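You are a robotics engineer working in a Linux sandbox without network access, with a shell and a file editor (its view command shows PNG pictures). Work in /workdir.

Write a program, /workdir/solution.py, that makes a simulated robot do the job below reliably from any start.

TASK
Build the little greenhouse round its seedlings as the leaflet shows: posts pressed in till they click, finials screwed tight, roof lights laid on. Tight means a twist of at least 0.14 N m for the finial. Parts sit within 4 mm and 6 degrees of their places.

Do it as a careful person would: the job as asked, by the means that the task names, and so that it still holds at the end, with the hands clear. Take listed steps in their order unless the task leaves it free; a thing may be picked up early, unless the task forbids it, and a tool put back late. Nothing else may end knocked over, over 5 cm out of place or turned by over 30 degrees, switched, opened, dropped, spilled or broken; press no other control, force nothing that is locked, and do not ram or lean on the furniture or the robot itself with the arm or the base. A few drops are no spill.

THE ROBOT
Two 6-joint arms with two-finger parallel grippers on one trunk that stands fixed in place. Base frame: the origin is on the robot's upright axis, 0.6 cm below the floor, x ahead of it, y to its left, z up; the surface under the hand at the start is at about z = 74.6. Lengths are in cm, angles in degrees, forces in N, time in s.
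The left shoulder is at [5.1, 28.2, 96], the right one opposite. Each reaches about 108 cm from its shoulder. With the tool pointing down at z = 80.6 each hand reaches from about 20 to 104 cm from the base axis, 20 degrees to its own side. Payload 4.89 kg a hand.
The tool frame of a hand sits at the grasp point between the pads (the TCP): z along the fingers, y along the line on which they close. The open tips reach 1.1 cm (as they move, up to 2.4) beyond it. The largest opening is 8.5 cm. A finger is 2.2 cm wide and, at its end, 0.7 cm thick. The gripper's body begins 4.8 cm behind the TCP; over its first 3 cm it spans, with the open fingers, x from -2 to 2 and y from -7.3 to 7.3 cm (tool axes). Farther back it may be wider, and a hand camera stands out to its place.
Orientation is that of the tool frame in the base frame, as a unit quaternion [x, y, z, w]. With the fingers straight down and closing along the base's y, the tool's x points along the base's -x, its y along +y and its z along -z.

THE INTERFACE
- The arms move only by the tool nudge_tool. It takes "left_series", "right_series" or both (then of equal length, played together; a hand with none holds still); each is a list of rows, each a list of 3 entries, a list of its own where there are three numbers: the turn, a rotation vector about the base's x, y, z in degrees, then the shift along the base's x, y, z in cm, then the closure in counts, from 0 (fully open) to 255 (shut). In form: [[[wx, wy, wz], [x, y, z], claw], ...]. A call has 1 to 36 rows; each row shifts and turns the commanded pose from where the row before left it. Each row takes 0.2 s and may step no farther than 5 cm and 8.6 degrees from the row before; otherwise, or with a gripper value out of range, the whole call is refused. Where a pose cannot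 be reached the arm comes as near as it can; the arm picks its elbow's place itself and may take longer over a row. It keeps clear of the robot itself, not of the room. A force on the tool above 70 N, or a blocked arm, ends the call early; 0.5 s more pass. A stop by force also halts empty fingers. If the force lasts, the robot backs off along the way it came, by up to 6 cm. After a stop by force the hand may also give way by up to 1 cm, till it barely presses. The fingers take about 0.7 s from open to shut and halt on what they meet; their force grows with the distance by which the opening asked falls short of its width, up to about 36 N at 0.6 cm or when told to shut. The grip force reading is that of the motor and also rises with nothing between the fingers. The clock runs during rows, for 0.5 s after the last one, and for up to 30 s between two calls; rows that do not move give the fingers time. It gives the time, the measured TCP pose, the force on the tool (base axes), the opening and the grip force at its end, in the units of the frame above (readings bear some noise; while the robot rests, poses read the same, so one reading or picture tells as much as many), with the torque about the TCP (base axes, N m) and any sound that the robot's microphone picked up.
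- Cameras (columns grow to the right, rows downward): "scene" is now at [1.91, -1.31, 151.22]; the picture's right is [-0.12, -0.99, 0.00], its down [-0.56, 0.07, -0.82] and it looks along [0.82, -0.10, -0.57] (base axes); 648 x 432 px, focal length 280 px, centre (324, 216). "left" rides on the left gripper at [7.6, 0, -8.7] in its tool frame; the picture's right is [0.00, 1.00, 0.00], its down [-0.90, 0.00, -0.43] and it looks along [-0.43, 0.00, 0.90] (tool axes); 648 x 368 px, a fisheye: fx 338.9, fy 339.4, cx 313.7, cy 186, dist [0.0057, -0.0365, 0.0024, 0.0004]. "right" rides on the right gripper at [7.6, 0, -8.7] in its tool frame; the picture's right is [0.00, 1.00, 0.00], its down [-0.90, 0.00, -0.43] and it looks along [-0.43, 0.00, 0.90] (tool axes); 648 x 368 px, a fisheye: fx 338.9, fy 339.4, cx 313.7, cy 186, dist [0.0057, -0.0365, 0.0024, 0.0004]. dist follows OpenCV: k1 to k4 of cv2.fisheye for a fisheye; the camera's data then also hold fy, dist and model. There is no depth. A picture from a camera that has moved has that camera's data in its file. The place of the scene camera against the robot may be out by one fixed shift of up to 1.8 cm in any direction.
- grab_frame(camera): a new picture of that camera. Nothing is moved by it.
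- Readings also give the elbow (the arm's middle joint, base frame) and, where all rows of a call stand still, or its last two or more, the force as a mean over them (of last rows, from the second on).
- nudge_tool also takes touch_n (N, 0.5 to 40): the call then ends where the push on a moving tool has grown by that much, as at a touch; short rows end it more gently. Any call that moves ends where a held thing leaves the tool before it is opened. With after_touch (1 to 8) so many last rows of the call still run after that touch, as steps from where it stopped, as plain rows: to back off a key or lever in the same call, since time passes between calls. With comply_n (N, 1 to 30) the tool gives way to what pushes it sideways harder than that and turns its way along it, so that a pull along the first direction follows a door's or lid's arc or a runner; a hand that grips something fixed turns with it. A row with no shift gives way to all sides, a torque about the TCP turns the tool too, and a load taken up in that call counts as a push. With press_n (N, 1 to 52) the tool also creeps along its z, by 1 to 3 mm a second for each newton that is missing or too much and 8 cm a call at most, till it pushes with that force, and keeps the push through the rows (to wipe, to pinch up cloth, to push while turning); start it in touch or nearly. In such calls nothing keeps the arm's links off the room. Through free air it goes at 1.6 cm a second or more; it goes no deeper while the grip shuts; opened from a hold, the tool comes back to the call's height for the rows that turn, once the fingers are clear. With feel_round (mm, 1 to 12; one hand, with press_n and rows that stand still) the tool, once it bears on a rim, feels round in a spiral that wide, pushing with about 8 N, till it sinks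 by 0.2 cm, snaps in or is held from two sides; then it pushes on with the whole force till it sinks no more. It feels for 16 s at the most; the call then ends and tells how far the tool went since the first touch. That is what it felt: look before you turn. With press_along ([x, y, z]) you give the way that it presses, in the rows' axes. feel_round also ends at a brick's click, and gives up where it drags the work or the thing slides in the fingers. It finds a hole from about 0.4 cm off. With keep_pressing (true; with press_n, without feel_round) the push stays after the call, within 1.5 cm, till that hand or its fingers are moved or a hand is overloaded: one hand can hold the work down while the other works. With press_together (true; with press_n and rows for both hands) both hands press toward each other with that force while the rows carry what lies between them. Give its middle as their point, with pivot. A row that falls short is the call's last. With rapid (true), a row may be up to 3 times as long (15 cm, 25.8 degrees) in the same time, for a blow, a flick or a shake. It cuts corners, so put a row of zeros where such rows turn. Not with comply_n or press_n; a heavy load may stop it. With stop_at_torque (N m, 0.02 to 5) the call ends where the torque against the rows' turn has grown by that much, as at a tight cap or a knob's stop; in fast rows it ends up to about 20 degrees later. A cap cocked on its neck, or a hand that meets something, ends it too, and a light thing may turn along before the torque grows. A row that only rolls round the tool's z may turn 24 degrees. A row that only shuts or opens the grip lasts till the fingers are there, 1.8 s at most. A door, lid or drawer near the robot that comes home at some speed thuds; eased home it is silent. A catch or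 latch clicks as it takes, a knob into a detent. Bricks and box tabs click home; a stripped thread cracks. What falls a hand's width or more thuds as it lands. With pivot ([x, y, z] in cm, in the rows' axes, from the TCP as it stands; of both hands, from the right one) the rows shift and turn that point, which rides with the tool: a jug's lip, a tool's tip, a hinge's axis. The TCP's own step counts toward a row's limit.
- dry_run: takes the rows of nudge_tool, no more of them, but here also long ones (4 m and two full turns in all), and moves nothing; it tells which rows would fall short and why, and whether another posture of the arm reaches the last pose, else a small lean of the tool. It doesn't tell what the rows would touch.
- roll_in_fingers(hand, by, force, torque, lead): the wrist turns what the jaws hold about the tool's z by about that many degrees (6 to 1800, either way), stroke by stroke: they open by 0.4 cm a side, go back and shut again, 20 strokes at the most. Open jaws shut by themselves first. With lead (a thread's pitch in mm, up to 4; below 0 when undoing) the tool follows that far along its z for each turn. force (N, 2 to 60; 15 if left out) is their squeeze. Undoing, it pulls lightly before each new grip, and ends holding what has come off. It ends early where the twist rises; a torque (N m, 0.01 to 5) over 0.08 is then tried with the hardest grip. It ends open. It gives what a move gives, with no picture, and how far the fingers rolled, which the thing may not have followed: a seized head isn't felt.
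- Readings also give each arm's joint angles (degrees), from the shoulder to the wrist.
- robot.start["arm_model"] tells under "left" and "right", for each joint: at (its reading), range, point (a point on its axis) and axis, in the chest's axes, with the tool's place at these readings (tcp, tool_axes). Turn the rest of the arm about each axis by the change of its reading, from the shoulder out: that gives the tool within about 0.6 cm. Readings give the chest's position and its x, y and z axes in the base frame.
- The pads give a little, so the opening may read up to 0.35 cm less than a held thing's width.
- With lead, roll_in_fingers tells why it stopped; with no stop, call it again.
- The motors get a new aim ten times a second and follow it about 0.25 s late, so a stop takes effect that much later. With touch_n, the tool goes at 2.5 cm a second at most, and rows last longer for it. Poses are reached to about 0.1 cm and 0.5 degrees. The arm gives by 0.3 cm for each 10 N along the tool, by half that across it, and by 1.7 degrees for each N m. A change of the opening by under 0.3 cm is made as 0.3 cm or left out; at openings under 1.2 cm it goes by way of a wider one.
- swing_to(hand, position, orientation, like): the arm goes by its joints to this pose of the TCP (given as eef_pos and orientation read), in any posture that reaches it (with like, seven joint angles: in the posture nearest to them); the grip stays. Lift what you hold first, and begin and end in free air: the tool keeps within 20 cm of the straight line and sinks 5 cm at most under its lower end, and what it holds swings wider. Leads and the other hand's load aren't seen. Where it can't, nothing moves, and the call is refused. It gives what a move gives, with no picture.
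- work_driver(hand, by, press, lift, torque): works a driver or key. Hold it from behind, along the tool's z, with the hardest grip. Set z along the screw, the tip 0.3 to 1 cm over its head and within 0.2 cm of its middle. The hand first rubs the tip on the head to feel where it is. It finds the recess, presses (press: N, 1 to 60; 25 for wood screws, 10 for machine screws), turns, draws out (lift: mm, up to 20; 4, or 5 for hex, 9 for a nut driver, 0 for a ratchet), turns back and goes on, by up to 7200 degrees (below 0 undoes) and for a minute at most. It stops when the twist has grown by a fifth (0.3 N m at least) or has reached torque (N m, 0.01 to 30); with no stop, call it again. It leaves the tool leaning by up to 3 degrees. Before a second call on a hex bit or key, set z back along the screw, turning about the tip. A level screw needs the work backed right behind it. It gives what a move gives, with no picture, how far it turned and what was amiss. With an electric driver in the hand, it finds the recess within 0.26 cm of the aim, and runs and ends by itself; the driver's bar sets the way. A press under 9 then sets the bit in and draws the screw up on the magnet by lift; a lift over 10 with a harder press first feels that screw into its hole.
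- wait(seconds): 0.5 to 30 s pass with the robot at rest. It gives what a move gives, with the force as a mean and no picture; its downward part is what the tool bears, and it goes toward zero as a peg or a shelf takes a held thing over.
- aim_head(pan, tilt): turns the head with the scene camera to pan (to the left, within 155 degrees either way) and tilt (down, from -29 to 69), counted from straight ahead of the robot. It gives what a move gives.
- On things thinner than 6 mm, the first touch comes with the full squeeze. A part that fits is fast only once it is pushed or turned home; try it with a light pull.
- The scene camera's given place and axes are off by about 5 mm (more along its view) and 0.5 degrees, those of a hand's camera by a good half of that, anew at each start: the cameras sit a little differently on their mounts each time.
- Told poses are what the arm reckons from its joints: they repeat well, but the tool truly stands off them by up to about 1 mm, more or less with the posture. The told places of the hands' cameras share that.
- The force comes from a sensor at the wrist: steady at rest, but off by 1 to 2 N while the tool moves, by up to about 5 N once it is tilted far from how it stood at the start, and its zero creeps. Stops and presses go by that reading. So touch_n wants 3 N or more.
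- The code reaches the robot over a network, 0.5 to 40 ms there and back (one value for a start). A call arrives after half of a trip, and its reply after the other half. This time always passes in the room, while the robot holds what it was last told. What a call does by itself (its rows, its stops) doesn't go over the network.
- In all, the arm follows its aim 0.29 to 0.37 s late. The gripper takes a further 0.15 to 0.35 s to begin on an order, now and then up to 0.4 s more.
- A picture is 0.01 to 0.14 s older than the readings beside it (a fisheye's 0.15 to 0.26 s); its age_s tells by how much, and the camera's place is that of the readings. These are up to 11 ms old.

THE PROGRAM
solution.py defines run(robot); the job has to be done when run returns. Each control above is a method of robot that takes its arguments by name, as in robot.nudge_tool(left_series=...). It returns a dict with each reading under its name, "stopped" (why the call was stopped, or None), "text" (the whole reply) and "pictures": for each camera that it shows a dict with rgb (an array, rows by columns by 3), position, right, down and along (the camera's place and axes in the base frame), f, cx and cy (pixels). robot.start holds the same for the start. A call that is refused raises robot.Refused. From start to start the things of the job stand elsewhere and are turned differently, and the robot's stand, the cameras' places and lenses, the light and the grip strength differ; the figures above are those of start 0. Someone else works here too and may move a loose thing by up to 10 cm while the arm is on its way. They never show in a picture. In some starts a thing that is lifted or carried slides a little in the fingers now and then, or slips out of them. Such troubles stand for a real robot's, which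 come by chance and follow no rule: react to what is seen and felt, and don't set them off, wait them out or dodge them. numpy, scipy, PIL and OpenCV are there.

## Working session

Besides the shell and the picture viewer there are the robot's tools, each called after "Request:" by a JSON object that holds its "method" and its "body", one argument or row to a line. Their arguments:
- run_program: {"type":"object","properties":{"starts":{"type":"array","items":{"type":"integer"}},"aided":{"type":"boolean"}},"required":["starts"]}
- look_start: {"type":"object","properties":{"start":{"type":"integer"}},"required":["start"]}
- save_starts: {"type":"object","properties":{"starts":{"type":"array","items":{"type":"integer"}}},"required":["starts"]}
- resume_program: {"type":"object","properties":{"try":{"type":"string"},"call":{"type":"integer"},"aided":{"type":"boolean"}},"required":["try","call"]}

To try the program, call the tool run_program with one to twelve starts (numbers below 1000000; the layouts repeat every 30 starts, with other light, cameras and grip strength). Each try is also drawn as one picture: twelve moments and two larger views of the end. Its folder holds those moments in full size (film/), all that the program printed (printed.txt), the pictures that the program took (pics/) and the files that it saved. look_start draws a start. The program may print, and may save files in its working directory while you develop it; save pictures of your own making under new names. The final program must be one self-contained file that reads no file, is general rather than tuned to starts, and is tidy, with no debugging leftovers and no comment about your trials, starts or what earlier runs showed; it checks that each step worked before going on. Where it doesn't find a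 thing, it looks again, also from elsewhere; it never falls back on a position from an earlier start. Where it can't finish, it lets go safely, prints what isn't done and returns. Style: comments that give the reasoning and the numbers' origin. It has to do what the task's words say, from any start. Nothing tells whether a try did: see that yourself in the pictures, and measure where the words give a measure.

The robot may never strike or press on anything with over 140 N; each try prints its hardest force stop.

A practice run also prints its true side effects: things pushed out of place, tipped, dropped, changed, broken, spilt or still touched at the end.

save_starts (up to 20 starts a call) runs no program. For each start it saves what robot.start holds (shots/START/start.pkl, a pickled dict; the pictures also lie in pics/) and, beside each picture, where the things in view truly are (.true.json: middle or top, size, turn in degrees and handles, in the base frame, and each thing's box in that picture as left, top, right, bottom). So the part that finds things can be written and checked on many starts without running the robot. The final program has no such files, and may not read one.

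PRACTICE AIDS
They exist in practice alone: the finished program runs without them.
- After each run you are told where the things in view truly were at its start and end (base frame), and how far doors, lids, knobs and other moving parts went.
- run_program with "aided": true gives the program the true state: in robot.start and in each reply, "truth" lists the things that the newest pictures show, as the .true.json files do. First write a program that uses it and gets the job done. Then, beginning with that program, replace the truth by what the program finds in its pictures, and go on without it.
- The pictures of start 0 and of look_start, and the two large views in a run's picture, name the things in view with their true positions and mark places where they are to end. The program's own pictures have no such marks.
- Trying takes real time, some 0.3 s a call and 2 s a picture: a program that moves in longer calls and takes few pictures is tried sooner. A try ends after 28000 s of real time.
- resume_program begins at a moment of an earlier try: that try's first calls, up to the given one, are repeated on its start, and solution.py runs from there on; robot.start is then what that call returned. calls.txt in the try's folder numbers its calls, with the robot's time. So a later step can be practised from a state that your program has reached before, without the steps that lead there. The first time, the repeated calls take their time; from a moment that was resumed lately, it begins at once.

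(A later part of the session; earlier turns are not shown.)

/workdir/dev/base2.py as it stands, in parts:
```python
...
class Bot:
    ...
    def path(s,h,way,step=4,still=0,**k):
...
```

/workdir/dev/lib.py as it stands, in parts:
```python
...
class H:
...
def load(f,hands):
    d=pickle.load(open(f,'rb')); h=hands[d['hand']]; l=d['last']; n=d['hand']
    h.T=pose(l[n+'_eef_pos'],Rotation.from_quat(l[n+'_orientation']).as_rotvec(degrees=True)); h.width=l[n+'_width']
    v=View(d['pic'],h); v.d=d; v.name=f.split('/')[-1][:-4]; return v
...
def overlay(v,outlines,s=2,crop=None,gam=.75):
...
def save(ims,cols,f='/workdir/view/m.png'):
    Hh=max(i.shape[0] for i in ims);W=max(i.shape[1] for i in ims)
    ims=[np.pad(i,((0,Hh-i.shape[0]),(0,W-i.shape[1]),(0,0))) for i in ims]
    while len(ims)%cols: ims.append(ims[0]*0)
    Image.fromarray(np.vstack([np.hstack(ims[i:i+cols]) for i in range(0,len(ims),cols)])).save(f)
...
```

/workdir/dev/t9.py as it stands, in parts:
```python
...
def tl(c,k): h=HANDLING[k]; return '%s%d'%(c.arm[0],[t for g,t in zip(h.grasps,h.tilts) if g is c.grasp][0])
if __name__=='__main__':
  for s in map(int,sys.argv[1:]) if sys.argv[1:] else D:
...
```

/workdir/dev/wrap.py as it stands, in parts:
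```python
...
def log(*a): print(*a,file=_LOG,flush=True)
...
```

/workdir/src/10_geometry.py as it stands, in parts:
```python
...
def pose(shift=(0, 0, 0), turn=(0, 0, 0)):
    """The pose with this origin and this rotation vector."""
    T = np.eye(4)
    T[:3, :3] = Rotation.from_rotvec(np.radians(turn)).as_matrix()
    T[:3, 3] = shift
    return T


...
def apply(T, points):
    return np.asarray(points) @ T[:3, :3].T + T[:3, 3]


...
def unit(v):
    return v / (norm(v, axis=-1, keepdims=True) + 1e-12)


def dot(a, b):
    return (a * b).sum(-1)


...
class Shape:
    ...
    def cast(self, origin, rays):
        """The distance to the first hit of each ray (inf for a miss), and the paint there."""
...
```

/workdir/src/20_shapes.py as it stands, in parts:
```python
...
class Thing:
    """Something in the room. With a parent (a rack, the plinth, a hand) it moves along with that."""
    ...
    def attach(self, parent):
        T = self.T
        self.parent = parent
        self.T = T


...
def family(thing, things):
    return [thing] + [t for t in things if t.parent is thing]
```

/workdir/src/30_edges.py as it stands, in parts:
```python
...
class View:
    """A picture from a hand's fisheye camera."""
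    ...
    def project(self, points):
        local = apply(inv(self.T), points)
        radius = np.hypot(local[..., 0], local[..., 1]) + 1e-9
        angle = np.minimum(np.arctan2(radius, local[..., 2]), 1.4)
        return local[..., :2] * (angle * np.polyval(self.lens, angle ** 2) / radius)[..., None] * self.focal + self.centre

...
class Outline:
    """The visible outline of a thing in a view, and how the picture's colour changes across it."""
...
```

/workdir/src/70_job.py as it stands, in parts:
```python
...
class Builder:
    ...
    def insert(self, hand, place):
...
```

```bash
cd /workdir && cat src/70_job.py dev/wrap.py dev/e1.py dev/build.py dev/lib.py
```

```text
# ---------------------------------------------------------------- the job

KIT = ['beam', 'pane rack', 'post rack'] + 2 * ['gable'] + 2 * ['roof light'] + 5 * ['pot'] + 2 * ['finial']


class Builder:
    def __init__(self, robot):
        self.robot, self.scene = robot, Scene()
        self.hands = {name: Hand(robot, name) for name in SIDES}
        self.busy, self.house = None, None

    # ---- getting about

    def travel(self, hand, goal):
        """Goes up, across and down, as low as leaves 2 cm round the hand and its load."""
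        points = gripper_points(hand.width, max(hand.width, 8.5 * (1 - hand.closure / 255)))
        if hand.load:
            points = np.vstack([points, apply(hand.load.local, hand.load.shape.rim)])
        things, start, goal = self.scene.others(hand), hand.T, within_reach(hand.side, goal)

        def room(T):
            return gaps(things, arm_points(hand.side, T, points)).min()

        best = -np.inf, None
        for rise, back in sorted(itertools.product(range(0, 27, 3), (0, 8, 16)), key=sum):
            top = min(start[2, 3], goal[2, 3]) + rise
            ends = [within_reach(hand.side, raised(T, max(0, top - T[2, 3]))) for T in (start, goal)]
            way = [ends[0], *[upright(-back) @ T for T in ends if back], ends[1]]
            least = min(room(T) for a, b in zip(way, way[1:]) for T in between(hand.side, a, b, 2))
            best = max(best, (least, way), key=lambda b: b[0])
            if least > 2:
                break
        if best[0] < 0.1:
            raise Trouble('there is no free way')
        hand.move(*best[1], goal)

    def park(self, hand):
        self.travel(hand, upright(38, 32 * hand.side, 106) @ DOWN)

    def use(self, name):
        """The hand of that name, with the other one out of its way."""
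        if self.busy != name:
            self.park(self.hands['left' if name == 'right' else 'right'])
            self.busy = name
        return self.hands[name]

    def look_at(self, target, distance=44, name=None):
        hand = self.use(name or ('left' if target[1] > 0 else 'right'))
        for tilt in range(0, 41, 5):
            # The part of the picture that the fingers leave free is centred 14 degrees off the tool's axis.
            T = pose(target, (0, -tilt, 0)) @ DOWN @ pose((0.24 * distance - 7.7, 0, 8.6 - 0.97 * distance))
            while apply(inv(self.scene.table.T), posture(hand.side, T)[2])[:, 1].min() < 8:
                T = upright(y=1) @ T
            if posture(hand.side, T)[0] < 79:
                break
        hand.closure = 0
        self.travel(hand, T)
        return hand.look()

    # ---- finding the things

    def look_all_over(self):
        rounds = {'right': ((14, 26), (42, 26), (40, 58), (16, 58)), 'left': ((14, 98), (38, 98), (38, 66), (16, 66))}
        return [self.look_at(apply(self.scene.table.T, (x, y, 0)), name=name) for name in rounds for x, y in rounds[name]]

    def survey(self):
        scene, views = self.scene, []
        for x, y in ((60, 22), (52, 28), (70, 20)):
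            for hand in self.hands.values():
                hand.move(raised(hand.T, max(0, 104 - hand.T[2, 3])), upright(x, y * hand.side, 110) @ DOWN)
                views.append(hand.look())
            if scene.find_table(views, 74.6):
                break
        else:
            raise Trouble('the table is not seen')
        views += self.look_all_over()
        self.house = scene.add('plinth', views, height=0.8)
        if not self.house:
            raise Trouble('the plinth is not seen')
        scene.find_table(views, self.house.T[2, 3])
        scene.calibrate(views)
        scene.find_bystanders(views)
        for kind in KIT:
            scene.add(kind, views)
        scene.calibrate(views)

    def track(self, thing, view):
        """Measures a standing thing again in a close view; says whether it is still about there."""
        before = thing.T
        for spread in (0.15, 0.6):
            fit = refit(thing, [view], self.scene.things, (spread, spread, 0.05 * (thing is self.house), 0, 0, 5 * spread))
            if fit.share > 0.45:
                return True
            thing.T = before
        return False

    def find_again(self, thing):
        views = []
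        for dx, dy in ((0, 0), (-9, 6), (9, -6)):
            views.append(self.look_at(np.array([*thing.T[:2, 3], self.scene.level]) + (dx, dy, 0), name=self.busy))
            if len(views) > 1 and self.scene.seek(thing, views, thing.T[:3, 3], (14, 14)):
                return
        if not self.scene.seek(thing, self.look_all_over()):
            raise Trouble(f'a {thing.kind} is not seen')

    # ---- handling

    def grasp(self, part, carry):
        """Shuts the fingers on a part; returns the hand, or None if the part has been moved."""
        hand, base, before = self.use(carry.arm), part.parent or part, part.T
        grasp = carry.take_turn @ carry.grasp
        hand.closure = round(255 * (1 - (carry.width + 1.4) / 8.5))
        self.travel(hand, raised(part.T @ grasp, 8))
        view = hand.look()
        if not self.track(base, view):
            self.find_again(base)
            return None
        if base is not part:
            refit(part, [view], self.scene.things, (0.15, 0.08, 0, 0.5, 0.5, 1))
        if norm((part.T @ grasp - before @ grasp)[:3, 3]) > 0.8:
            return None
        goal = part.T @ grasp
        hand.move(raised(goal, APPROACH))
        hand.settle(raised(goal, APPROACH), within=0.12)
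        if hand.feel(goal, 0.4) and (hand.T - goal)[2, 3] > 0.4:
            hand.move(raised(hand.T, 4))
            raise Trouble(f'the fingers meet something above the {part.kind}')
        hand.settle(goal, within=0.08)
        hand.open_to(0)
        if abs(hand.width - carry.width) > min(0.35, carry.width / 2):
            hand.open_to(hand.width + 1.4)
            hand.move(raised(hand.T, APPROACH))
            raise Trouble(f'the fingers have missed the {part.kind}')
        return hand

    def pick_up(self, part, carry):
        hand = self.grasp(part, carry)
        if hand:
            part.T = part.T @ carry.take_turn
            part.attach(hand)
            hand.load = part
            hand.move(raised(hand.T, APPROACH), step=1.5)
        return hand

    def let_go(self, hand, parent=None):
        if hand.load:
            hand.load.attach(parent)
        hand.load = None
        hand.open_to(hand.width + 1)
        hand.move(within_reach(hand.side, raised(hand.T, APPROACH)), step=1.5)

    def measure(self, hand):
        """One picture shows both the house and the held part, so the camera's errors drop out."""
        view, part = hand.look(), hand.load
        pinch = hand.T @ upright(z=1.3)
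        refit(part, [view], self.scene.things, (0.1, 0.05, 0.1, 0.2, 1, 0.2), pinch)
        if not self.track(self.house, view):
            raise Trouble('the house is not where it was')

    def insert(self, hand, place):
        part = hand.load
        entry = HANDLING[part.kind].entry

        def goal(height):
            return within_reach(hand.side, raised(self.house.T @ place, height) @ inv(part.local))

        def height():
            return (part.T - self.house.T @ place)[2, 3]

        self.travel(hand, goal(entry + 3))
        self.measure(hand)
        for attempt in range(3):
            hand.move(goal(entry + 0.6), step=1.5)
            self.measure(hand)
            foot = apply(part.local, part.shape.corners[part.shape.corners[:, 2] < 0.1])
            hand.settle(goal(entry + 0.4), foot)
            hand.feel(goal(entry - 0.6)) or hand.feel(goal(min(0.5, entry - 0.7)), 0.5) or hand.feel(goal(-0.5))
            print('height', height())
            if height() < 0.35:
                break
        else:
            raise Trouble(f'the {part.kind} does not go in')
        if part.kind == 'post':
            for force in (22, 40):
                hand.feel(raised(hand.T, -3), 0.25, force)
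                if 'snap' in str(hand.reply.get('heard')):
                    break
        if part.kind == 'finial':
            hand.note(self.robot.roll_in_fingers(hand=hand.name, by=1800, force=20, torque=0.2, lead=1))
            hand.closure = round(255 * (1 - hand.width / 8.5))
        self.let_go(hand, self.house)
        part.local = place

    def set_down(self, part, spot):
        hand = None
        while not hand:
            carry = Carry(self.scene, part, part.T, spot, busy=self.busy)
            hand = self.pick_up(part, carry)
        goal = spot @ carry.put_turn @ inv(part.local)
        self.travel(hand, raised(goal, 3))
        hand.feel(raised(goal, 0.5), 0.5) or hand.feel(raised(goal, -0.5))
        self.let_go(hand)
        part.T = spot

    def slide(self, thing, handle, site):
        met, swept = in_the_way(self.scene, thing, site)
        for part in met:
            self.set_down(part, spare_place(self.scene, part, self.house.T @ np.array(STEPS[part.kind]) if thing is not self.house else site @ np.array(STEPS[part.kind]), swept))
        hand = None
        while not hand:
            carry = Carry(self.scene, handle, handle.T, site @ inv(thing.T) @ handle.T, slide=True, busy=self.busy)
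            hand = self.grasp(handle, carry)
        thing.attach(hand)
        hand.load = thing
        hand.feel(site @ inv(thing.local), 0.5, 15)
        self.let_go(hand)

    def install(self, kind, place):
        hand = None
        while not hand:
            parts = [t for t in self.scene.things if t.kind == kind and t.parent is not self.house]
            carry, part = min(((Carry(self.scene, t, t.T, self.house.T @ place, building=True, busy=self.busy), t)
                               for t in parts), key=lambda c: c[0].cost)
            if carry.cost == np.inf:
                self.set_down(part, spare_place(self.scene, part, [self.house.T @ place], footprint(self.scene, [self.house])))
                continue
            hand = self.pick_up(part, carry)
        self.insert(hand, place @ carry.put_turn)


# ================= development wrapper (not part of the final program)
import pickle as _pk, base64 as _b64, time as _time, zlib as _z
np.set_printoptions(precision=2,suppress=True,linewidth=200)
_LOG=open('log.txt','w')
def log(*a): print(*a,file=_LOG,flush=True)
class Spy:
    def __init__(s,robot,n=0):
        s._r=robot; s.Refused=robot.Refused; s.n=n; s.start=robot.start; s._f=open('calls.pkl','wb')
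        if 'left_eef_pos' not in s.start: s.start=s.wait(seconds=.5)
        _pk.dump(('start',{},{k:v for k,v in s.start.items() if k!='pictures'}),s._f)
    def __getattr__(s,name):
        def call(**k):
            r=getattr(s._r,name)(**k); s.n+=1; q=dict(r)
            if name=='grab_frame':
                p=dict(r['pictures'][k['camera']]); p['rgb']=cv2.imencode('.png',p['rgb'])[1]; q['pictures']={k['camera']:p}
                r['pictures'][k['camera']]['n']=s.n; log(s.n,'look',k['camera'])
            else:
                q.pop('pictures',None)
                h=k.get('hand') or ('left' if 'left_series' in k else 'right'); rows=k.get(h+'_series',[])
                extra=[x[:150].replace("the force on the tool changed by as much as was asked; the commanded pose now lies on the row's line, as far along as the tool got"[:100],'TOUCH')[:110] for x in r['text'].split('\n') if not x.startswith(('left_','right_','chest','head','time','left joints','right joints'))]
                log(s.n,name[:5],h[0],len(rows),np.sum([a[1] for a in rows],0) if rows else '',rows[-1][2] if rows else '',{a:b for a,b in k.items() if 'series' not in a and a!='hand'} or '','t',r['time'],'p',r[h+'_eef_pos'],'F',r[h+'_force'],'T',r[h+'_wrist_torque'],'w',r[h+'_width'],*extra)
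            _pk.dump((name,k,q),s._f); s._f.flush()
            return r
        return call
_vi=View.__init__
def _v(self,picture,hand): _vi(self,picture,hand); self.name=str(picture.get('n'))
View.__init__=_v
_refit=refit; _FITS=open('fits.pkl','wb')
def refit(thing,views,things,spread,about=None):
    state=[(t.kind,t.T,things.index(t.parent) if t.parent in things else None) for t in things]
    f=_refit(thing,views,things,spread,about)
    if len(views)==1:
        v=views[0]; log('   fit',v.name,thing.kind,'held' if isinstance(thing.parent,Hand) else '',f.change,'+-',f.doubt,'share %.2f of %d'%(f.share,f.count))
        _pk.dump(dict(n=int(v.name),state=state,index=things.index(thing),spread=spread,about=about,mount=v.hand.mount,hand=v.hand.name,T=v.fingers.T,width=v.hand.width,after=thing.T),_FITS); _FITS.flush()
    return f
def _trace(cls,name):
    fn=getattr(cls,name)
    def w(self,*a,**k):
        log('>>',name,*[x if isinstance(x,str) else x.kind+str(x.T[:3,3]) if isinstance(x,Thing) else '%s|%.0f'%(x[:3,3],yaw_of(x)) if np.shape(x)==(4,4) else '%s tilt %.0f cost %.1f'%(x.arm,np.degrees(np.arccos(-x.grasp[2,2])),x.cost) if isinstance(x,Carry) and x.cost<np.inf else '' for x in a])
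        return fn(self,*a,**k)
    setattr(cls,name,w)
for _n in ('survey','find_again','grasp','insert','set_down','slide','install','let_go'): _trace(Builder,_n)
def checkpoint(b,name):
    th=b.scene.things; up=lambda t: t.parent.name if isinstance(t.parent,Hand) else th.index(t.parent) if t.parent else None
    d=dict(n=b.robot.n,things=[(t.kind,t.local.tolist(),up(t)) for t in th],busy=b.busy,hands={n:(h.mount.tolist(),h.closure) for n,h in b.hands.items()})
    open(f'cp_{b.robot.n}.txt','w').write(repr(d)); log('## checkpoint',b.robot.n,name)
def restore(robot,d):
    b=Builder(Spy(robot,d['n'])); th=b.scene.things=[Thing(k,np.array(T)) for k,T,p in d['things']]; b.scene.table=th[0]; b.house=th[1]; b.busy=d['busy']
    for t,(k,T,p) in zip(th,d['things']):
        if isinstance(p,str): t.parent=b.hands[p]; b.hands[p].load=t
        elif p: t.parent=th[p]
    for n,(m,c) in d['hands'].items(): b.hands[n].mount=np.array(m); b.hands[n].closure=c
    return b
def run(robot):
    b=Builder(Spy(robot)); b.survey(); checkpoint(b,'survey')
    for t in b.scene.things: log(t.kind,t.T[:3,3],round(yaw_of(t.T),1))
    site=building_site(b.scene,b.house)
    if not np.allclose(site,b.house.T): b.slide(b.house,b.house,site)
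    for k in ('pot','post'):
        checkpoint(b,k)
        for p in STEPS[k]: b.install(k,p)
    checkpoint(b,'panes')
import glob,sys
# build.py [main.py [checkpoint]] : final program if no argument
s=''.join(open(f).read() for f in sorted(glob.glob('/workdir/src/*.py')))
if len(sys.argv)>1:
    s+=open('/workdir/dev/wrap.py').read()
    if len(sys.argv)>2: s+='CP='+open(sys.argv[2]).read()+'\n'
    s+=open(sys.argv[1]).read()
open('/workdir/solution.py','w').write(s.rstrip()+'\n'); compile(s,'s','exec')
import glob,pickle,json,os,sys,time
for _f in sorted(glob.glob('/workdir/src/*.py')): exec(compile(open(_f).read(),_f,'exec'))
from PIL import Image
np.set_printoptions(precision=3,suppress=True,linewidth=200)
class H:
    def __init__(s,name,mount=None): s.name=name; s.mount=np.eye(4) if mount is None else mount
def load(f,hands):
    d=pickle.load(open(f,'rb')); h=hands[d['hand']]; l=d['last']; n=d['hand']
    h.T=pose(l[n+'_eef_pos'],Rotation.from_quat(l[n+'_orientation']).as_rotvec(degrees=True)); h.width=l[n+'_width']
    v=View(d['pic'],h); v.d=d; v.name=f.split('/')[-1][:-4]; return v
def hands0(): return {'left':H('left',np.load('/workdir/dev/mL0.npy')),'right':H('right',np.load('/workdir/dev/mR0.npy'))}
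def hands(): return {'left':H('left'),'right':H('right')}
def overlay(v,outlines,s=2,crop=None,gam=.75):
    im=(255*(v.rgb/255.)**gam).astype(np.uint8)
    os_=[o for o in outlines if o.view is v and len(o.points)]
    if crop and os_:
        P=np.vstack([o.pixels for o in os_]); c=(P.min(0)+P.max(0))/2; W,Hh=crop
        s=min(8,W/(np.ptp(P[:,0])+24),Hh/(np.ptp(P[:,1])+24)); off=np.array([W/2,Hh/2])-c*s
    elif crop: W,Hh=crop; s=W/648; off=np.zeros(2)
    else: W,Hh=int(648*s),int(368*s); off=np.zeros(2)
    im=cv2.warpAffine(im,np.array([[s,0,off[0]],[0,s,off[1]]]),(W,Hh),flags=cv2.INTER_CUBIC)
    for o in os_:
        d=o.offsets(); w=(o.strength*np.exp(-.5*((o.places-d[:,None])/.8)**2)).max(1)
        for p,k in zip(v.project(apply(o.thing.T,o.points))*s+off,w):
            cv2.circle(im,(int(p[0]*16),int(p[1]*16)),20,(0,255,255) if k>.15 else (255,0,255),-1,cv2.LINE_AA,4)
    cv2.putText(im,getattr(v,'name',''),(3,14),0,.5,(255,255,0),1)
    return im
def save(ims,cols,f='/workdir/view/m.png'):
    Hh=max(i.shape[0] for i in ims);W=max(i.shape[1] for i in ims)
    ims=[np.pad(i,((0,Hh-i.shape[0]),(0,W-i.shape[1]),(0,0))) for i in ims]
    while len(ims)%cols: ims.append(ims[0]*0)
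    Image.fromarray(np.vstack([np.hstack(ims[i:i+cols]) for i in range(0,len(ims),cols)])).save(f)
def truths(s):
    seen={}
    for f in glob.glob(f'/workdir/shots/{s}/pics/*.true.json'):
        for t in json.load(open(f))['things']: seen[(t['name'],tuple(np.round(t['centre'])))]=t
    for f in glob.glob(f'/workdir/runs/007_start{s}/S*.pkl'):
        for t in pickle.load(open(f,'rb'))['truth'] or []: seen[(t['name'],tuple(np.round(t['centre'])))]=t
    return list(seen.values())
from scipy.spatial import cKDTree
def shape_mode():
    """outline points follow a rebuilt shape"""
    def offsets(self):
        if not len(self.points): return np.zeros(0)
        P=self.thing.shape.edges[:,:3]; d,i=cKDTree(P).query(self.points)
        Q=np.where((d<.03)[:,None],P[i],self.points)
        return dot(self.view.project(apply(self.thing.T,Q))-self.pixels,self.across)
    Outline.offsets=offsets
def flat(z): return Thing('table',upright(0,0,z),shape=Shape(box('table',(40,130),100,(-2,-.5))))
def wire(v,ths,crop=(660,400),gam=.75):
    im=(255*(v.rgb/255.)**gam).astype(np.uint8); L=[]
    for t in ths:
        e=t.shape.edges; s=e[:,:3]-apply(inv(t.T),v.T[:3,3]); e=e[(dot(s,e[:,6:9])<0)|(dot(s,e[:,9:12])<0)]
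        L.append(v.project(apply(t.T,e[:,:3])))
    P=np.vstack(L); P=P[v.shows(P)]; c=(P.min(0)+P.max(0))/2; W,Hh=crop
    s=min(10,W/(np.ptp(P[:,0])+24),Hh/(np.ptp(P[:,1])+24)); off=np.array([W/2,Hh/2])-c*s
    im=cv2.warpAffine(im,np.array([[s,0,off[0]],[0,s,off[1]]]),(W,Hh),flags=cv2.INTER_CUBIC)
    for p in P*s+off: cv2.circle(im,(int(p[0]*16),int(p[1]*16)),16,(0,255,255),-1,cv2.LINE_AA,4)
    cv2.putText(im,getattr(v,'name',''),(3,14),0,.5,(255,255,0),1)
    return im
def ortho(v,T,xr,yr,res):
    X,Y=np.meshgrid(np.arange(xr[0],xr[1],res),np.arange(yr[1],yr[0],-res))
    uv=v.project(apply(T,np.stack([X,Y,0*X],-1))).astype(np.float32)
    from vis0 import grid
    return grid(cv2.remap(v.rgb,uv,None,cv2.INTER_CUBIC),xr,yr,res)
NAME={'greenhouse plinth':'plinth','potted seedling':'pot','corner post':'post','ridge beam':'beam'}
def true_things(s):
    tr=truths(s); Z=[t for t in tr if 'plinth' in t['name']][0]['centre'][2]-1.2; things=[]
    for t in tr:
        k=NAME.get(t['name'],t['name'])
        if k in SHAPES: things.append(Thing(k,upright(*t['centre'][:2],Z+{'post':1.7,'long pane':.6,'short pane':.6}.get(k,0),t['yaw']+(90 if k=='gable' else 0))))
    return Z,things
def rays_of(v,uv):
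    m=(np.asarray(uv,float)-v.centre)/v.focal; d=np.hypot(m[...,0],m[...,1])+1e-9; th=d.copy()
    for _ in range(8): th=d/np.polyval(v.lens,th*th)
    return np.concatenate([m*(np.sin(th)/d)[...,None],np.cos(th)[...,None]],-1)@v.T[:3,:3].T
```

```bash
cd /workdir && ls runs/008_start16 runs/008_start16/film | head -50; grep -n '##' runs/008_start16/log.txt; awk '/## checkpoint .* post/{f=1} f' runs/008_start16/log.txt | cut -c1-260; cat view/t9.txt | cut -c1-250 | head -40
```

```text
runs/008_start16:
calls.pkl
calls.txt
cp_109.txt
cp_22.txt
film
film.png
fits.pkl
log.txt
pics
printed.txt
solution.py

runs/008_start16/film:
00_0s.png
01_22s.png
02_34s.png
03_65s.png
04_84s.png
05_103s.png
06_115s.png
07_136s.png
08_166s.png
09_199s.png
10_223s.png
11_252s.png
24:## checkpoint 22 survey
51:## checkpoint 22 pot
184:## checkpoint 109 post
## checkpoint 109 post
>> install post [-9.8 -6.3  2.4]|0
>> grasp post[74.02 30.18 75.87] left tilt 10 cost 1.6
110 nudge l 11 [-2.33 12.    8.92] 159  t 194.7 p [73.93, 30.38, 93.45] F [0.2, -0.1, 0.1] T [0.02, 0.02, 0.0] w 3.21
111 look left
   fit 111 post rack  [0.12 0.04 0.   0.   0.   0.41] +- [0.01 0.01 0.   0.   0.   0.13] share 0.85 of 162
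   fit 111 post  [-0.03  0.01  0.    0.16 -0.01  0.28] +- [0.06 0.03 0.   0.18 0.33 0.7 ] share 0.88 of 76
112 nudge l 2 [ 0.06  0.06 -3.48] 159  t 195.9 p [74.04, 30.39, 89.94] F [0.3, 0.0, -0.1] T [0.02, 0.05, 0.01] w 3.21
113 nudge l 12 [-0.05  0.05 -4.47] 159 {'touch_n': 4} t 199.0 p [74.03, 30.42, 85.5] F [0.7, 0.3, 0.3] T [-0.02, 0.1, -0.01] w 3.21
114 nudge l 1 [0. 0. 0.] 255  t 200.5 p [74.02, 30.42, 85.49] F [0.4, 0.1, 0.5] T [0.02, 0.06, 0.01] w 1.8
115 nudge l 4 [0.  0.  4.5] 255  t 201.9 p [74.04, 30.41, 90.03] F [0.8, 0.0, -0.2] T [0.02, 0.12, -0.03] w 1.8
>> insert  [-9.8 -6.3  2.4]|90
116 nudge l 17 [ 14.06 -26.7    0.38] 255  t 206.1 p [88.11, 3.79, 90.38] F [0.3, -0.1, -0.6] T [0.03, 0.03, 0.02] w 1.8
117 look left
   fit 117 post held [-0.14 -0.01  0.03  0.15  0.75 -0.  ] +- [0.05 0.01 0.06 0.12 0.3  0.19] share 0.60 of 91
   fit 117 plinth  [-0.04  0.07 -0.03  0.    0.    0.29] +- [0.02 0.02 0.03 0.   0.   0.12] share 0.91 of 57
118 nudge l 3 [-0.18 -0.1  -2.4 ] 255  t 207.5 p [87.91, 3.65, 88.05] F [0.5, -0.3, -0.4] T [0.06, 0.08, 0.01] w 1.8
119 look left
   fit 119 post held [-0.08  0.01  0.08  0.04  0.54  0.  ] +- [0.05 0.01 0.07 0.13 0.33 0.19] share 0.61 of 84
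   fit 119 plinth  [ 0.   -0.02  0.02  0.    0.   -0.01] +- [0.02 0.02 0.03 0.   0.   0.12] share 0.86 of 49
120 nudge l 1 [-0.08  0.01 -0.2 ] 255  t 208.5 p [87.82, 3.63, 87.83] F [0.5, -0.5, -0.3] T [0.08, 0.07, 0.02] w 1.8
121 nudge l 7 [ 0.01  0.03 -0.98] 255 {'touch_n': 4} t 210.6 p [87.84, 3.71, 86.83] F [1.4, -0.5, 0.3] T [0.07, 0.02, 0.02] w 1.8
122 nudge l 1 [-0.01 -0.05 -0.08] 255 {'touch_n': 4} t 211.4 p [87.87, 3.61, 86.71] F [2.6, 0.0, -0.2] T [0.13, -0.12, 0.0] w 1.8
123 nudge l 7 [-0.04  0.05 -0.96] 255 {'touch_n': 4} t 213.4 p [87.81, 3.67, 86.22] F [1.8, 0.4, 1.0] T [0.02, -0.16, 0.03] w 1.8 stopped in row 7 (left hand): TOUCH, as far along as th
124 nudge l 12 [ 0.  0. -3.] 255 {'touch_n': 22} t 215.6 p [87.89, 3.66, 86.09] F [3.6, -0.2, 2.4] T [-0.03, 0.01, -0.04] w 1.8 heard: snap stopped in row 8 (left hand): TOUCH, as far along as th
>> let_go  plinth[80.61 12.51 74.17]
125 nudge l 1 [0. 0. 0.] 171  t 217.3 p [87.89, 3.65, 86.08] F [0.2, 0.1, -0.1] T [-0.02, 0.04, -0.01] w 2.79
126 nudge l 4 [0.  0.  4.5] 171  t 218.8 p [87.77, 3.65, 90.56] F [0.3, -0.4, -0.9] T [0.07, 0.03, -0.01] w 2.79
>> install post [-9.8  6.3  2.4]|0
>> grasp post[73.05 35.21 75.87] left tilt 0 cost 0.4
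127 nudge l 15 [-14.72  31.56   2.75] 159  t 222.6 p [73.01, 35.27, 93.3] F [0.2, -0.5, 0.1] T [0.08, 0.02, 0.01] w 3.21
128 look left
   fit 128 post rack  [-0.02  0.01  0.    0.    0.   -0.16] +- [0.01 0.01 0.   0.   0.   0.16] share 0.83 of 139
   fit 128 post  [-0.02  0.01  0.    0.04  0.12 -0.09] +- [0.04 0.03 0.   0.17 0.25 0.71] share 0.88 of 77
129 nudge l 2 [ 0.02 -0.08 -3.49] 159  t 223.8 p [73.03, 35.12, 89.79] F [0.0, 0.1, 0.3] T [-0.01, 0.01, 0.01] w 3.21
130 nudge l 12 [ 0.    0.07 -4.48] 159 {'touch_n': 4} t 226.8 p [73.06, 35.28, 85.33] F [0.4, 0.3, 0.1] T [-0.05, 0.06, 0.01] w 3.21
131 nudge l 1 [-0.03 -0.09 -0.02] 159  t 227.7 p [72.95, 35.18, 85.33] F [0.0, -0.2, -0.1] T [0.04, 0.0, 0.0] w 3.21
132 nudge l 1 [ 0.08  0.01 -0.02] 159  t 228.6 p [73.06, 35.21, 85.32] F [-0.1, 0.0, 0.1] T [0.02, 0.0, 0.01] w 3.21
133 nudge l 1 [0. 0. 0.] 255  t 230.1 p [73.06, 35.21, 85.33] F [0.2, 0.2, 0.5] T [-0.01, 0.03, 0.0] w 1.8
134 nudge l 4 [0.  0.  4.5] 255  t 231.6 p [73.04, 35.21, 89.81] F [0.0, 0.9, -0.7] T [-0.12, 0.01, -0.03] w 1.8
>> insert  [-9.8  6.3  2.4]|90
135 nudge l 17 [  2.72 -33.27   0.42] 255  t 235.8 p [75.85, 1.91, 90.22] F [0.7, -0.5, 0.3] T [0.07, 0.11, 0.0] w 1.8
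136 look left
   fit 136 post held [-0.05  0.03 -0.06 -0.06  0.42 -0.01] +- [0.05 0.01 0.06 0.11 0.27 0.2 ] share 0.71 of 77
   fit 136 plinth  [ 0.01 -0.1  -0.05  0.    0.   -0.3 ] +- [0.02 0.02 0.03 0.   0.   0.1 ] share 0.58 of 130
137 nudge l 3 [-0.1   0.04 -2.5 ] 255  t 237.2 p [75.77, 2.02, 87.74] F [0.1, -0.3, 0.1] T [0.04, 0.03, 0.01] w 1.8
138 look left
   fit 138 post held [ 0.03 -0.03  0.01  0.08  0.33 -0.02] +- [0.05 0.01 0.05 0.1  0.25 0.2 ] share 0.69 of 87
   fit 138 plinth  [ 0.01 -0.12  0.02  0.    0.    0.5 ] +- [0.02 0.02 0.03 0.   0.   0.12] share 0.60 of 99
139 nudge l 1 [ 0.2  -0.06 -0.18] 255  t 238.2 p [75.96, 1.9, 87.51] F [0.5, 0.2, 0.0] T [-0.03, 0.08, 0.0] w 1.8
140 nudge l 1 [0.01 0.06 0.05] 255  t 239.1 p [75.94, 2.03, 87.61] F [0.2, 0.3, -0.1] T [-0.03, 0.03, 0.0] w 1.8
141 nudge l 1 [ 0.03 -0.07 -0.05] 255  t 239.9 p [75.96, 1.91, 87.54] F [0.0, -0.2, 0.0] T [0.04, 0.01, 0.0] w 1.8
142 nudge l 1 [0.01 0.05 0.02] 255  t 240.8 p [75.96, 1.94, 87.55] F [0.4, 0.1, -0.6] T [-0.01, 0.08, 0.01] w 1.8
143 nudge l 7 [ 0.01  0.02 -0.99] 255 {'touch_n': 4} t 242.8 p [76.0, 1.94, 87.15] F [0.6, -0.4, 0.5] T [0.07, 0.03, 0.0] w 1.8 stopped in row 7 (left hand): TOUCH, as far along as th
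144 nudge l 2 [-0.03  0.02  0.61] 255  t 243.9 p [75.98, 2.05, 87.73] F [0.6, 0.0, -0.8] T [0.01, 0.1, 0.0] w 1.8
145 look left
   fit 145 post held [-0.02 -0.    0.01  0.01 -0.01 -0.02] +- [0.05 0.01 0.05 0.1  0.25 0.2 ] share 0.65 of 86
   fit 145 plinth  [ 0.01  0.01 -0.03  0.    0.    0.03] +- [0.02 0.02 0.03 0.   0.   0.12] share 0.58 of 109
146 nudge l 1 [-0.03 -0.09 -0.19] 255  t 244.9 p [75.85, 1.93, 87.51] F [0.0, 0.3, -0.4] T [-0.04, 0.02, 0.01] w 1.8
147 nudge l 7 [ 0.1   0.03 -0.97] 255 {'touch_n': 4} t 246.7 p [76.0, 1.9, 87.11] F [-0.4, -0.1, 0.0] T [0.0, -0.06, 0.0] w 1.8 stopped in row 6 (left hand): TOUCH, as far along as th
148 nudge l 2 [-0.05  0.06  0.63] 255  t 247.8 p [75.91, 1.89, 87.72] F [0.1, 0.0, -0.3] T [0.01, 0.01, -0.03] w 1.8
149 look left
   fit 149 post held [ 0.02  0.05 -0.    0.01 -0.13  0.02] +- [0.05 0.01 0.05 0.1  0.26 0.2 ] share 0.72 of 86
   fit 149 plinth  [-0.   -0.   -0.02  0.    0.   -0.06] +- [0.02 0.02 0.03 0.   0.   0.12] share 0.58 of 107
150 nudge l 1 [ 0.06  0.03 -0.2 ] 255  t 248.8 p [75.95, 2.0, 87.52] F [0.3, 0.1, -0.5] T [0.0, 0.06, -0.01] w 1.8
151 nudge l 1 [ 0.02 -0.08 -0.  ] 255  t 249.7 p [75.96, 1.89, 87.51] F [0.2, 0.3, -0.2] T [-0.02, 0.05, -0.01] w 1.8
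152 nudge l 7 [ 0.01  0.03 -0.99] 255 {'touch_n': 4} t 251.6 p [75.96, 1.9, 87.12] F [0.3, -0.4, 0.4] T [0.07, 0.02, 0.02] w 1.8 stopped in row 7 (left hand): TOUCH, as far along as th
== 1 site (-2,2|15) [] 3s pot:r0/1 r0/1 r0/2 r10/2 r40/9 post:l10/3 l0/1 l0/1 l0/1 RACK ('(-2,-2|0)', []) long pane:l0/2 l0/3 short pane:l0/2 l0/1 gable:r0/1 l0/1 beam:l0/3 finial:r0/3 l0/2 roof light:r0/2 r40/7 5s
== 2 site (-4,4|75) [] 14s pot:r0/1 r0/1 r0/2 r10/2 r0/2 post:l20/5 l0/1 l10/3 l0/1 RACK False long pane:relay FalseFAIL relay FalseFAIL short pane:l10/3 l0/2 gable:r0/3 l0/2 beam:r0/1 finial:r0/3 l0/6 roof light:r0/2 r40/7 20s
== 4 site (-4,2|-45) [] 11s pot:r0/1 r0/1 r0/2 r10/2 r0/2 post:r20/4 l0/2 l0/1 l0/1 RACK ('(0,0|10)', []) long pane:l10/5 l20/5 short pane:l10/4 l0/1 gable:r0/1 l0/1 beam:l0/3 finial:r0/3 l0/5 roof light:r0/2 r40/7 12s
== 7 site (-6,2|-15) ['beam'] 12s clear (22,-54|-15) pot:r0/1 r0/1 r0/2 r0/1 r10/2 post:l10/3 l0/1 l10/2 l0/1 RACK False long pane:relay FalseFAIL relay FalseFAIL short pane:l0/2 l0/2 gable:r0/1 l0/1 beam:r0/1 finial:r0/2 relay (-12,2|-7)l0/3 roof li
== 8 site (-6,8|15) ['gable'] 12s clear (0,24|-93) pot:r0/1 r0/1 r0/2 l0/1 r0/2 post:r20/4 l0/1 l0/1 l0/1 RACK ('(0,0|-0)', []) long pane:l10/4 l10/4 short pane:l10/3 l0/1 gable:r0/1 l0/1 beam:l0/3 finial:r0/2 relay (-28,3|5)l0/2 roof light:r0/2 r50/
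== 10 site (0,0|-0) [] 2s pot:r0/1 r0/1 r0/2 r0/1 r10/3 post:r0/2 r10/3 l20/3 l0/1 RACK False long pane:relay FalseFAIL relay FalseFAIL short pane:r20/6 l10/4 gable:r0/1 r0/2 beam:r0/1 finial:r0/2 relay (-4,-3|-4)r0/3 roof light:r0/2 r30/4 12s
== 11 site (-16,6|-15) ['beam', 'pot'] 11s clear (7,-55|49) clear (12,38|1) pot:r0/1 l0/1 r0/2 r10/2 r0/2 post:l10/2 l0/1 l0/1 l0/1 RACK ('(0,0|20)', []) long pane:l0/2 l10/4 short pane:l0/1 l0/1 gable:l0/2 l0/2 beam:r0/1 finial:l0/3 relay (2,-10|1)l
== 13 site (-4,-2|-15) [] 6s pot:r0/1 r0/1 r0/2 r0/1 r0/2 post:r10/2 r0/1 l0/1 l0/1 RACK ('(1,-4|-40)', []) long pane:r20/6 r20/5 short pane:r20/6 l10/4 gable:r0/2 l0/1 beam:l20/6 finial:r0/3 r0/2 roof light:r0/2 r20/3 13s
== 16 site (0,0|-0) [] 2s pot:l0/1 l0/1 r0/2 r20/4 l30/6 post:l10/2 l0/1 l0/1 l0/1 RACK ('(0,0|0)', []) long pane:l0/2 l0/2 short pane:l0/1 l0/1 gable:l0/2 l0/2 beam:l0/1 finial:l0/3 l0/2 roof light:r0/2 relay (-20,4|23)r50/10 7s
== 17 site (-4,2|0) [] 2s pot:r0/1 r0/1 r0/2 r0/1 r0/2 post:r0/1 r0/1 r10/2 l10/2 RACK ('(-1,0|-30)', []) long pane:r10/4 r20/4 short pane:r10/4 r20/4 gable:r0/2 l20/4 beam:r0/4 finial:r0/2 relay (-3,-1|-4)r0/4 roof light:r0/2 r20/4 20s
```

```bash
cd /workdir && cat >> dev/lib.py <<'EOF'
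def stream(f):
    out=[]
    with open(f,'rb') as h:
        while True:
            try: out.append(pickle.load(h))
            except EOFError: return out
class Run:
    def __init__(s,name):
        s.dir=sorted(glob.glob(f'/workdir/runs/{name}*'))[0] if not os.path.isdir(f'/workdir/runs/{name}') else f'/workdir/runs/{name}'
        s.calls=stream(s.dir+'/calls.pkl'); s.fits=stream(s.dir+'/fits.pkl')
        first=[int(l.split()[0]) for l in open(s.dir+'/log.txt') if l[0].isdigit()][0]; s.off=first-1
    def reply(s,n): return s.calls[n-s.off][2]
    def view(s,n,mount=None):
        name,k,q=s.calls[n-s.off]; p=dict(q['pictures'][k['camera']]); p['rgb']=cv2.imdecode(p['rgb'],1); c=k['camera']
        m=n
        while c+'_eef_pos' not in s.reply(m): m-=1
        l=s.reply(m)
        if mount is None:
            f=[f for f in s.fits if f['hand']==c]; mount=min(f,key=lambda f:abs(f['n']-n))['mount'] if f else np.eye(4)
        h=H(c,mount); h.T=pose(l[c+'_eef_pos'],Rotation.from_quat(l[c+'_orientation']).as_rotvec(degrees=True)); h.width=l[c+'_width']
        v=View(p,h); v.name=str(n); return v
    def state(s,f):
        th=[Thing(k,T) for k,T,p in f['state']]
        for t,(k,T,p) in zip(th,f['state']):
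            if p is not None: t.attach(th[p])
        return th,th[f['index']]
EOF
cat > dev/vf.py <<'EOF'
# vf.py run n[,n..] [zoom]: overlay of the fits made on these pictures
import sys; sys.path.insert(0,'/workdir/dev')
from lib import *
r=Run(sys.argv[1]); ims=[]; crop=len(sys.argv)>3
for n in map(int,sys.argv[2].split(',')):
    v=r.view(n); os_=[]; fs=[f for f in r.fits if f['n']==n]
    if fs:
        th,_=r.state(fs[-1]); th[fs[-1]['index']].T=fs[-1]['after']
        for i in {f['index'] for f in fs}:
            if crop and sys.argv[3]!='z' and th[i].kind!=sys.argv[3]: continue
            os_+=[Outline(v,t,th,4) for t in family(th[i],th) if t is th[i] or t.kind!='pot']
    ims.append(overlay(v,os_,2 if ',' not in sys.argv[2] else 1.25,(800,500) if crop else None))
save(ims,min(2,len(ims)))
EOF
python dev/vf.py 008_start16 138
```

```text
(no output)
```

View /workdir/view/m.png

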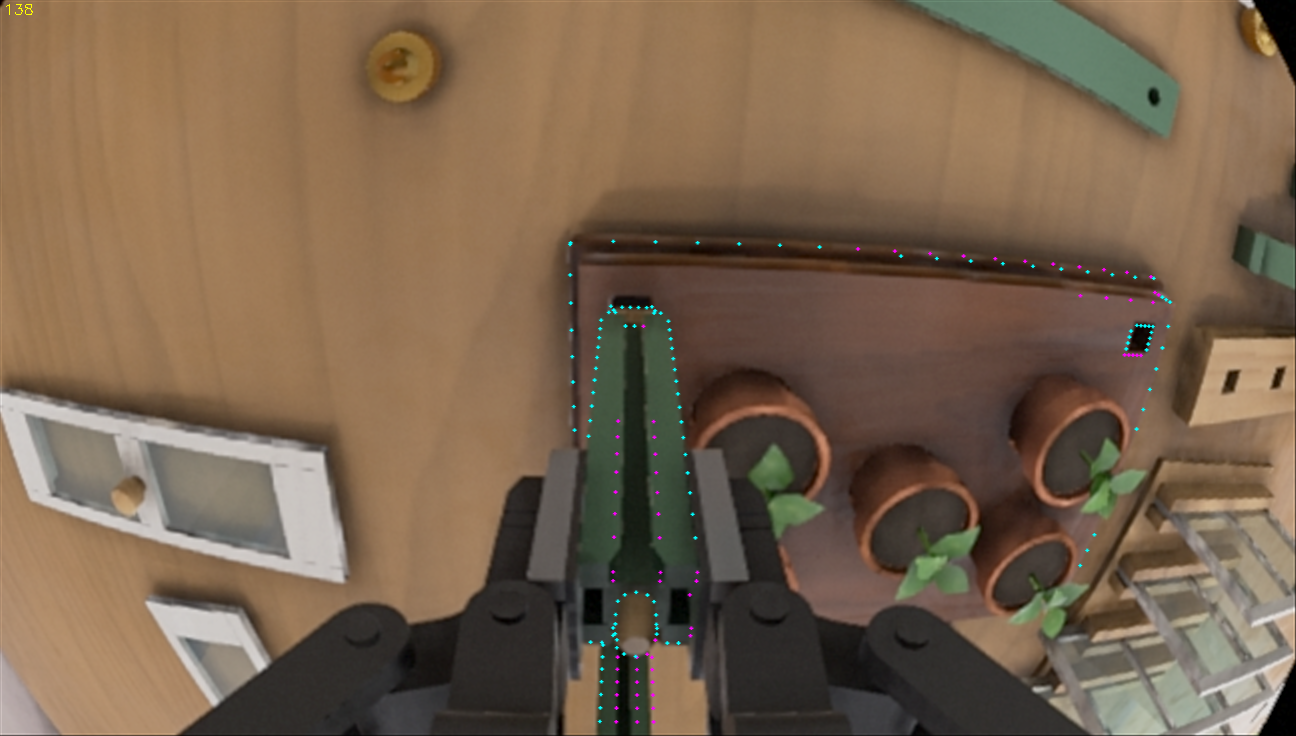

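```bash
cd /workdir && cat > dev/vz.py <<'EOF'
# vz.py run n x0 y0 x1 y1 [kinds] : zoom with wire model
import sys; sys.path.insert(0,'/workdir/dev')
from lib import *
def zoom(v,th,kinds,box,W=1200,wire=True,gam=.6):
    x0,y0,x1,y1=box; s=W/(x1-x0); off=-np.array([x0,y0])*s
    im=cv2.warpAffine((255*(v.rgb/255.)**gam).astype(np.uint8),np.array([[s,0,off[0]],[0,s,off[1]]]),(W,int((y1-y0)*s)),flags=cv2.INTER_CUBIC)
    for t in th:
        if t.kind in kinds:
            e=t.shape.edges; sgt=e[:,:3]-apply(inv(t.T),v.T[:3,3]); e=e[(dot(sgt,e[:,6:9])<0)|(dot(sgt,e[:,9:12])<0)]
            P=apply(t.T,e[:,:3]); d=P-v.T[:3,3]; dep,_=cast([v.fingers]+th,v.T[:3,3],unit(d)); vis=dep>norm(d,axis=1)-.15
            for p,k in zip(v.project(P)*s+off,vis):
                if k and abs(p).max()<5000: cv2.circle(im,(int(p[0]*16),int(p[1]*16)),24,[(0,255,255),(255,255,0),(255,0,255),(255,255,255)][kinds.index(t.kind)%4],-1,cv2.LINE_AA,4)
    cv2.putText(im,v.name,(3,14),0,.5,(255,255,0),1)
    return im
if __name__=='__main__':
    r=Run(sys.argv[1]); ims=[]; ns=list(map(int,sys.argv[2].split(',')))
    for n in ns:
        v=r.view(n); fs=[f for f in r.fits if f['n']==n]; th=[]
        if fs: th,_=r.state(fs[-1]); th[fs[-1]['index']].T=fs[-1]['after']
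        ims.append(zoom(v,th,sys.argv[7].split(',') if len(sys.argv)>7 else [],list(map(float,sys.argv[3:7])),1200 if len(ns)==1 else 700))
    save(ims,min(2,len(ims)))
EOF
python dev/vz.py 008_start16 117,119,136,138 255 95 385 195 plinth,post
```

```text
(no output)
```

View /workdir/view/m.png

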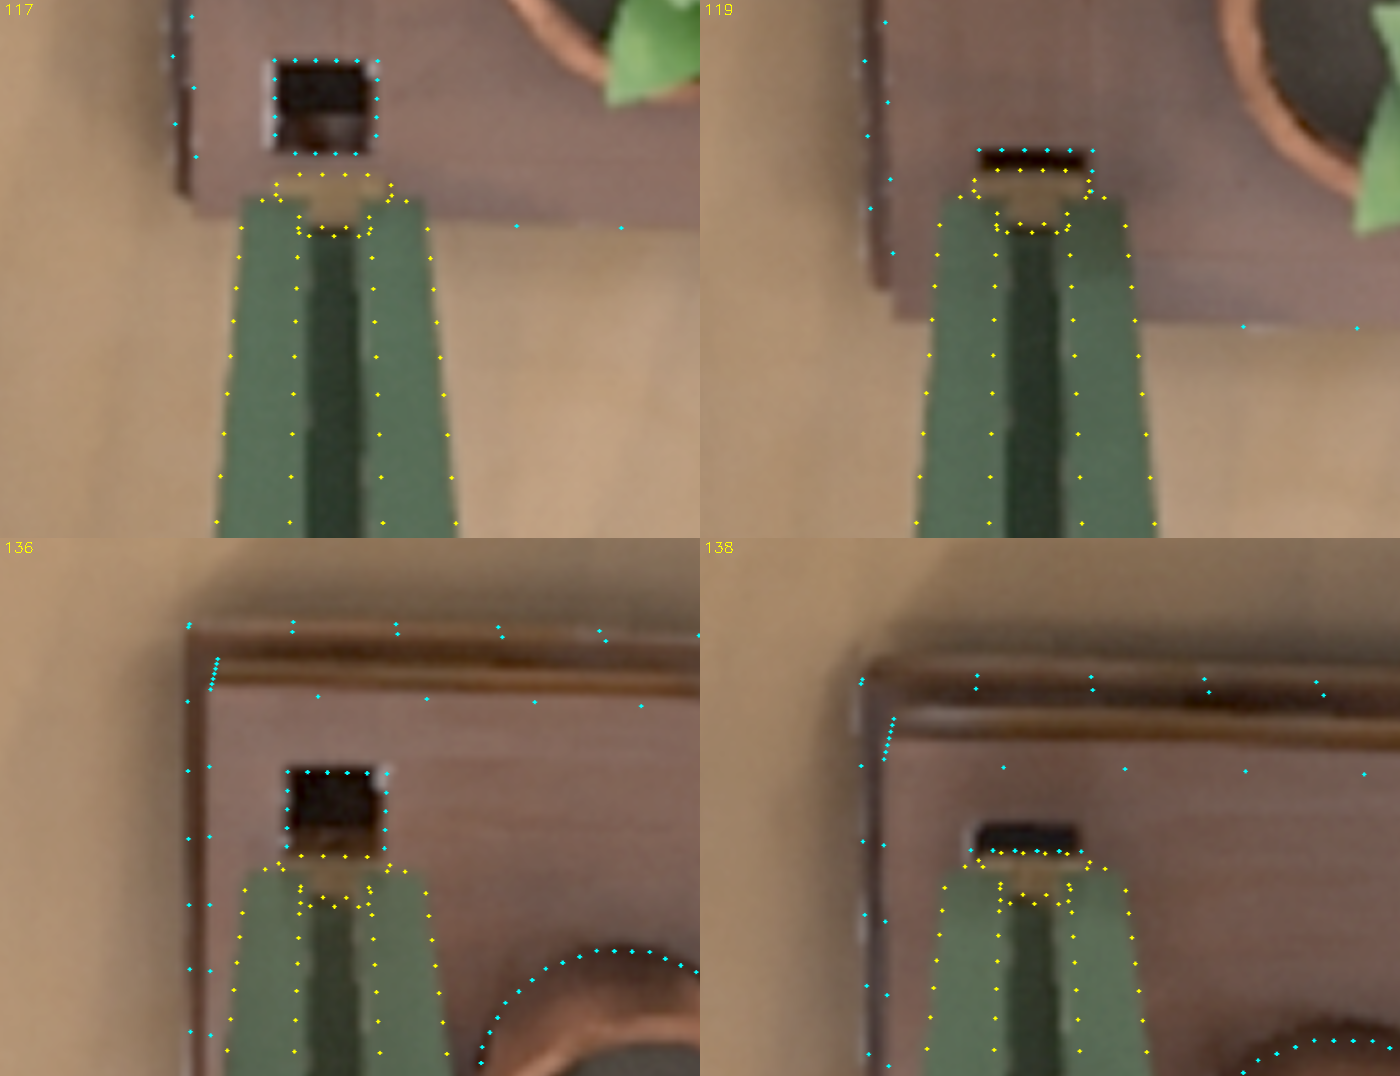

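```bash
cd /workdir && grep 'fit.*plinth' runs/008_start16/log.txt | cut -c1-140; cat > /tmp/a.py <<'EOF'
import sys; sys.path.insert(0,'/workdir/dev')
from lib import *
r=Run('008_start16'); ims=[]
for f in r.fits:
    th,t=r.state(f)
    if t.kind=='plinth' and f['n'] in (31,47,67,83,101,33,49,69,85,103,30,46,66,82,100,32,48):
        t.T=f['after']; v=r.view(f['n']); ims.append(overlay(v,[Outline(v,t,th,4)],crop=(700,440)))
save(ims[:6],2)
EOF
python /tmp/a.py; python - <<'EOF'
import json,glob
print(json.load(open(glob.glob('/workdir/shots/16/pics/*.true.json')[0]))['things'][:3])
EOF
```

```text
   fit 30 plinth  [ 0.11 -0.08  0.01  0.    0.    0.02] +- [0.01 0.01 0.01 0.   0.   0.05] share 0.94 of 253
   fit 32 plinth  [-0.02  0.02  0.01  0.    0.   -0.04] +- [0.01 0.01 0.01 0.   0.   0.04] share 0.94 of 228
   fit 47 plinth  [ 0.02 -0.01  0.01  0.    0.    0.08] +- [0.01 0.01 0.01 0.   0.   0.05] share 0.94 of 178
   fit 49 plinth  [ 0.01 -0.   -0.01  0.    0.    0.01] +- [0.01 0.01 0.01 0.   0.   0.04] share 0.94 of 177
   fit 65 plinth  [-0.18 -0.08 -0.05  0.    0.   -0.19] +- [0.01 0.01 0.02 0.   0.   0.07] share 0.82 of 135
   fit 67 plinth  [ 0.02 -0.02  0.02  0.    0.   -0.03] +- [0.01 0.01 0.03 0.   0.   0.07] share 0.78 of 115
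   fit 82 plinth  [ 0.02  0.04 -0.01  0.    0.    0.03] +- [0.01 0.01 0.02 0.   0.   0.09] share 0.85 of 134
   fit 84 plinth  [0.02 0.   0.04 0.   0.   0.09] +- [0.01 0.02 0.02 0.   0.   0.1 ] share 0.72 of 125
   fit 102 plinth  [ 0.09  0.02 -0.04  0.    0.   -0.05] +- [0.01 0.02 0.02 0.   0.   0.07] share 0.76 of 147
   fit 104 plinth  [0.01 0.03 0.03 0.   0.   0.07] +- [0.01 0.02 0.02 0.   0.   0.07] share 0.77 of 124
   fit 117 plinth  [-0.04  0.07 -0.03  0.    0.    0.29] +- [0.02 0.02 0.03 0.   0.   0.12] share 0.91 of 57
   fit 119 plinth  [ 0.   -0.02  0.02  0.    0.   -0.01] +- [0.02 0.02 0.03 0.   0.   0.12] share 0.86 of 49
   fit 136 plinth  [ 0.01 -0.1  -0.05  0.    0.   -0.3 ] +- [0.02 0.02 0.03 0.   0.   0.1 ] share 0.58 of 130
   fit 138 plinth  [ 0.01 -0.12  0.02  0.    0.    0.5 ] +- [0.02 0.02 0.03 0.   0.   0.12] share 0.60 of 99
   fit 145 plinth  [ 0.01  0.01 -0.03  0.    0.    0.03] +- [0.02 0.02 0.03 0.   0.   0.12] share 0.58 of 109
   fit 149 plinth  [-0.   -0.   -0.02  0.    0.   -0.06] +- [0.02 0.02 0.03 0.   0.   0.12] share 0.58 of 107
[{'name': 'greenhouse plinth', 'centre': [80.6, 12.5, 75.4], 'size': [23.6, 16.6, 2.4], 'yaw': -82.0, 'tilt': 0, 'foot_top_z': [74.2, 76.6], 'box': [283, 199, 339, 229]}, {'name': 'potted seedling', 'centre': [97.6, 4.3, 77.3], 'size': [4.3, 4.3, 6.2], 'yaw': 14.0, 'tilt': 0, 'foot_top_z': [74.2, 80.4], 'box': [327, 181, 336, 194]}, {'name': 'potted seedling', 'centre': [76.0, -10.0, 77.3], 'size': [4.3, 4.3, 6.2], 'yaw': 147.0, 'tilt': 0, 'foot_top_z': [74.2, 80.4], 'box': [357, 213, 368, 228]}]
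```

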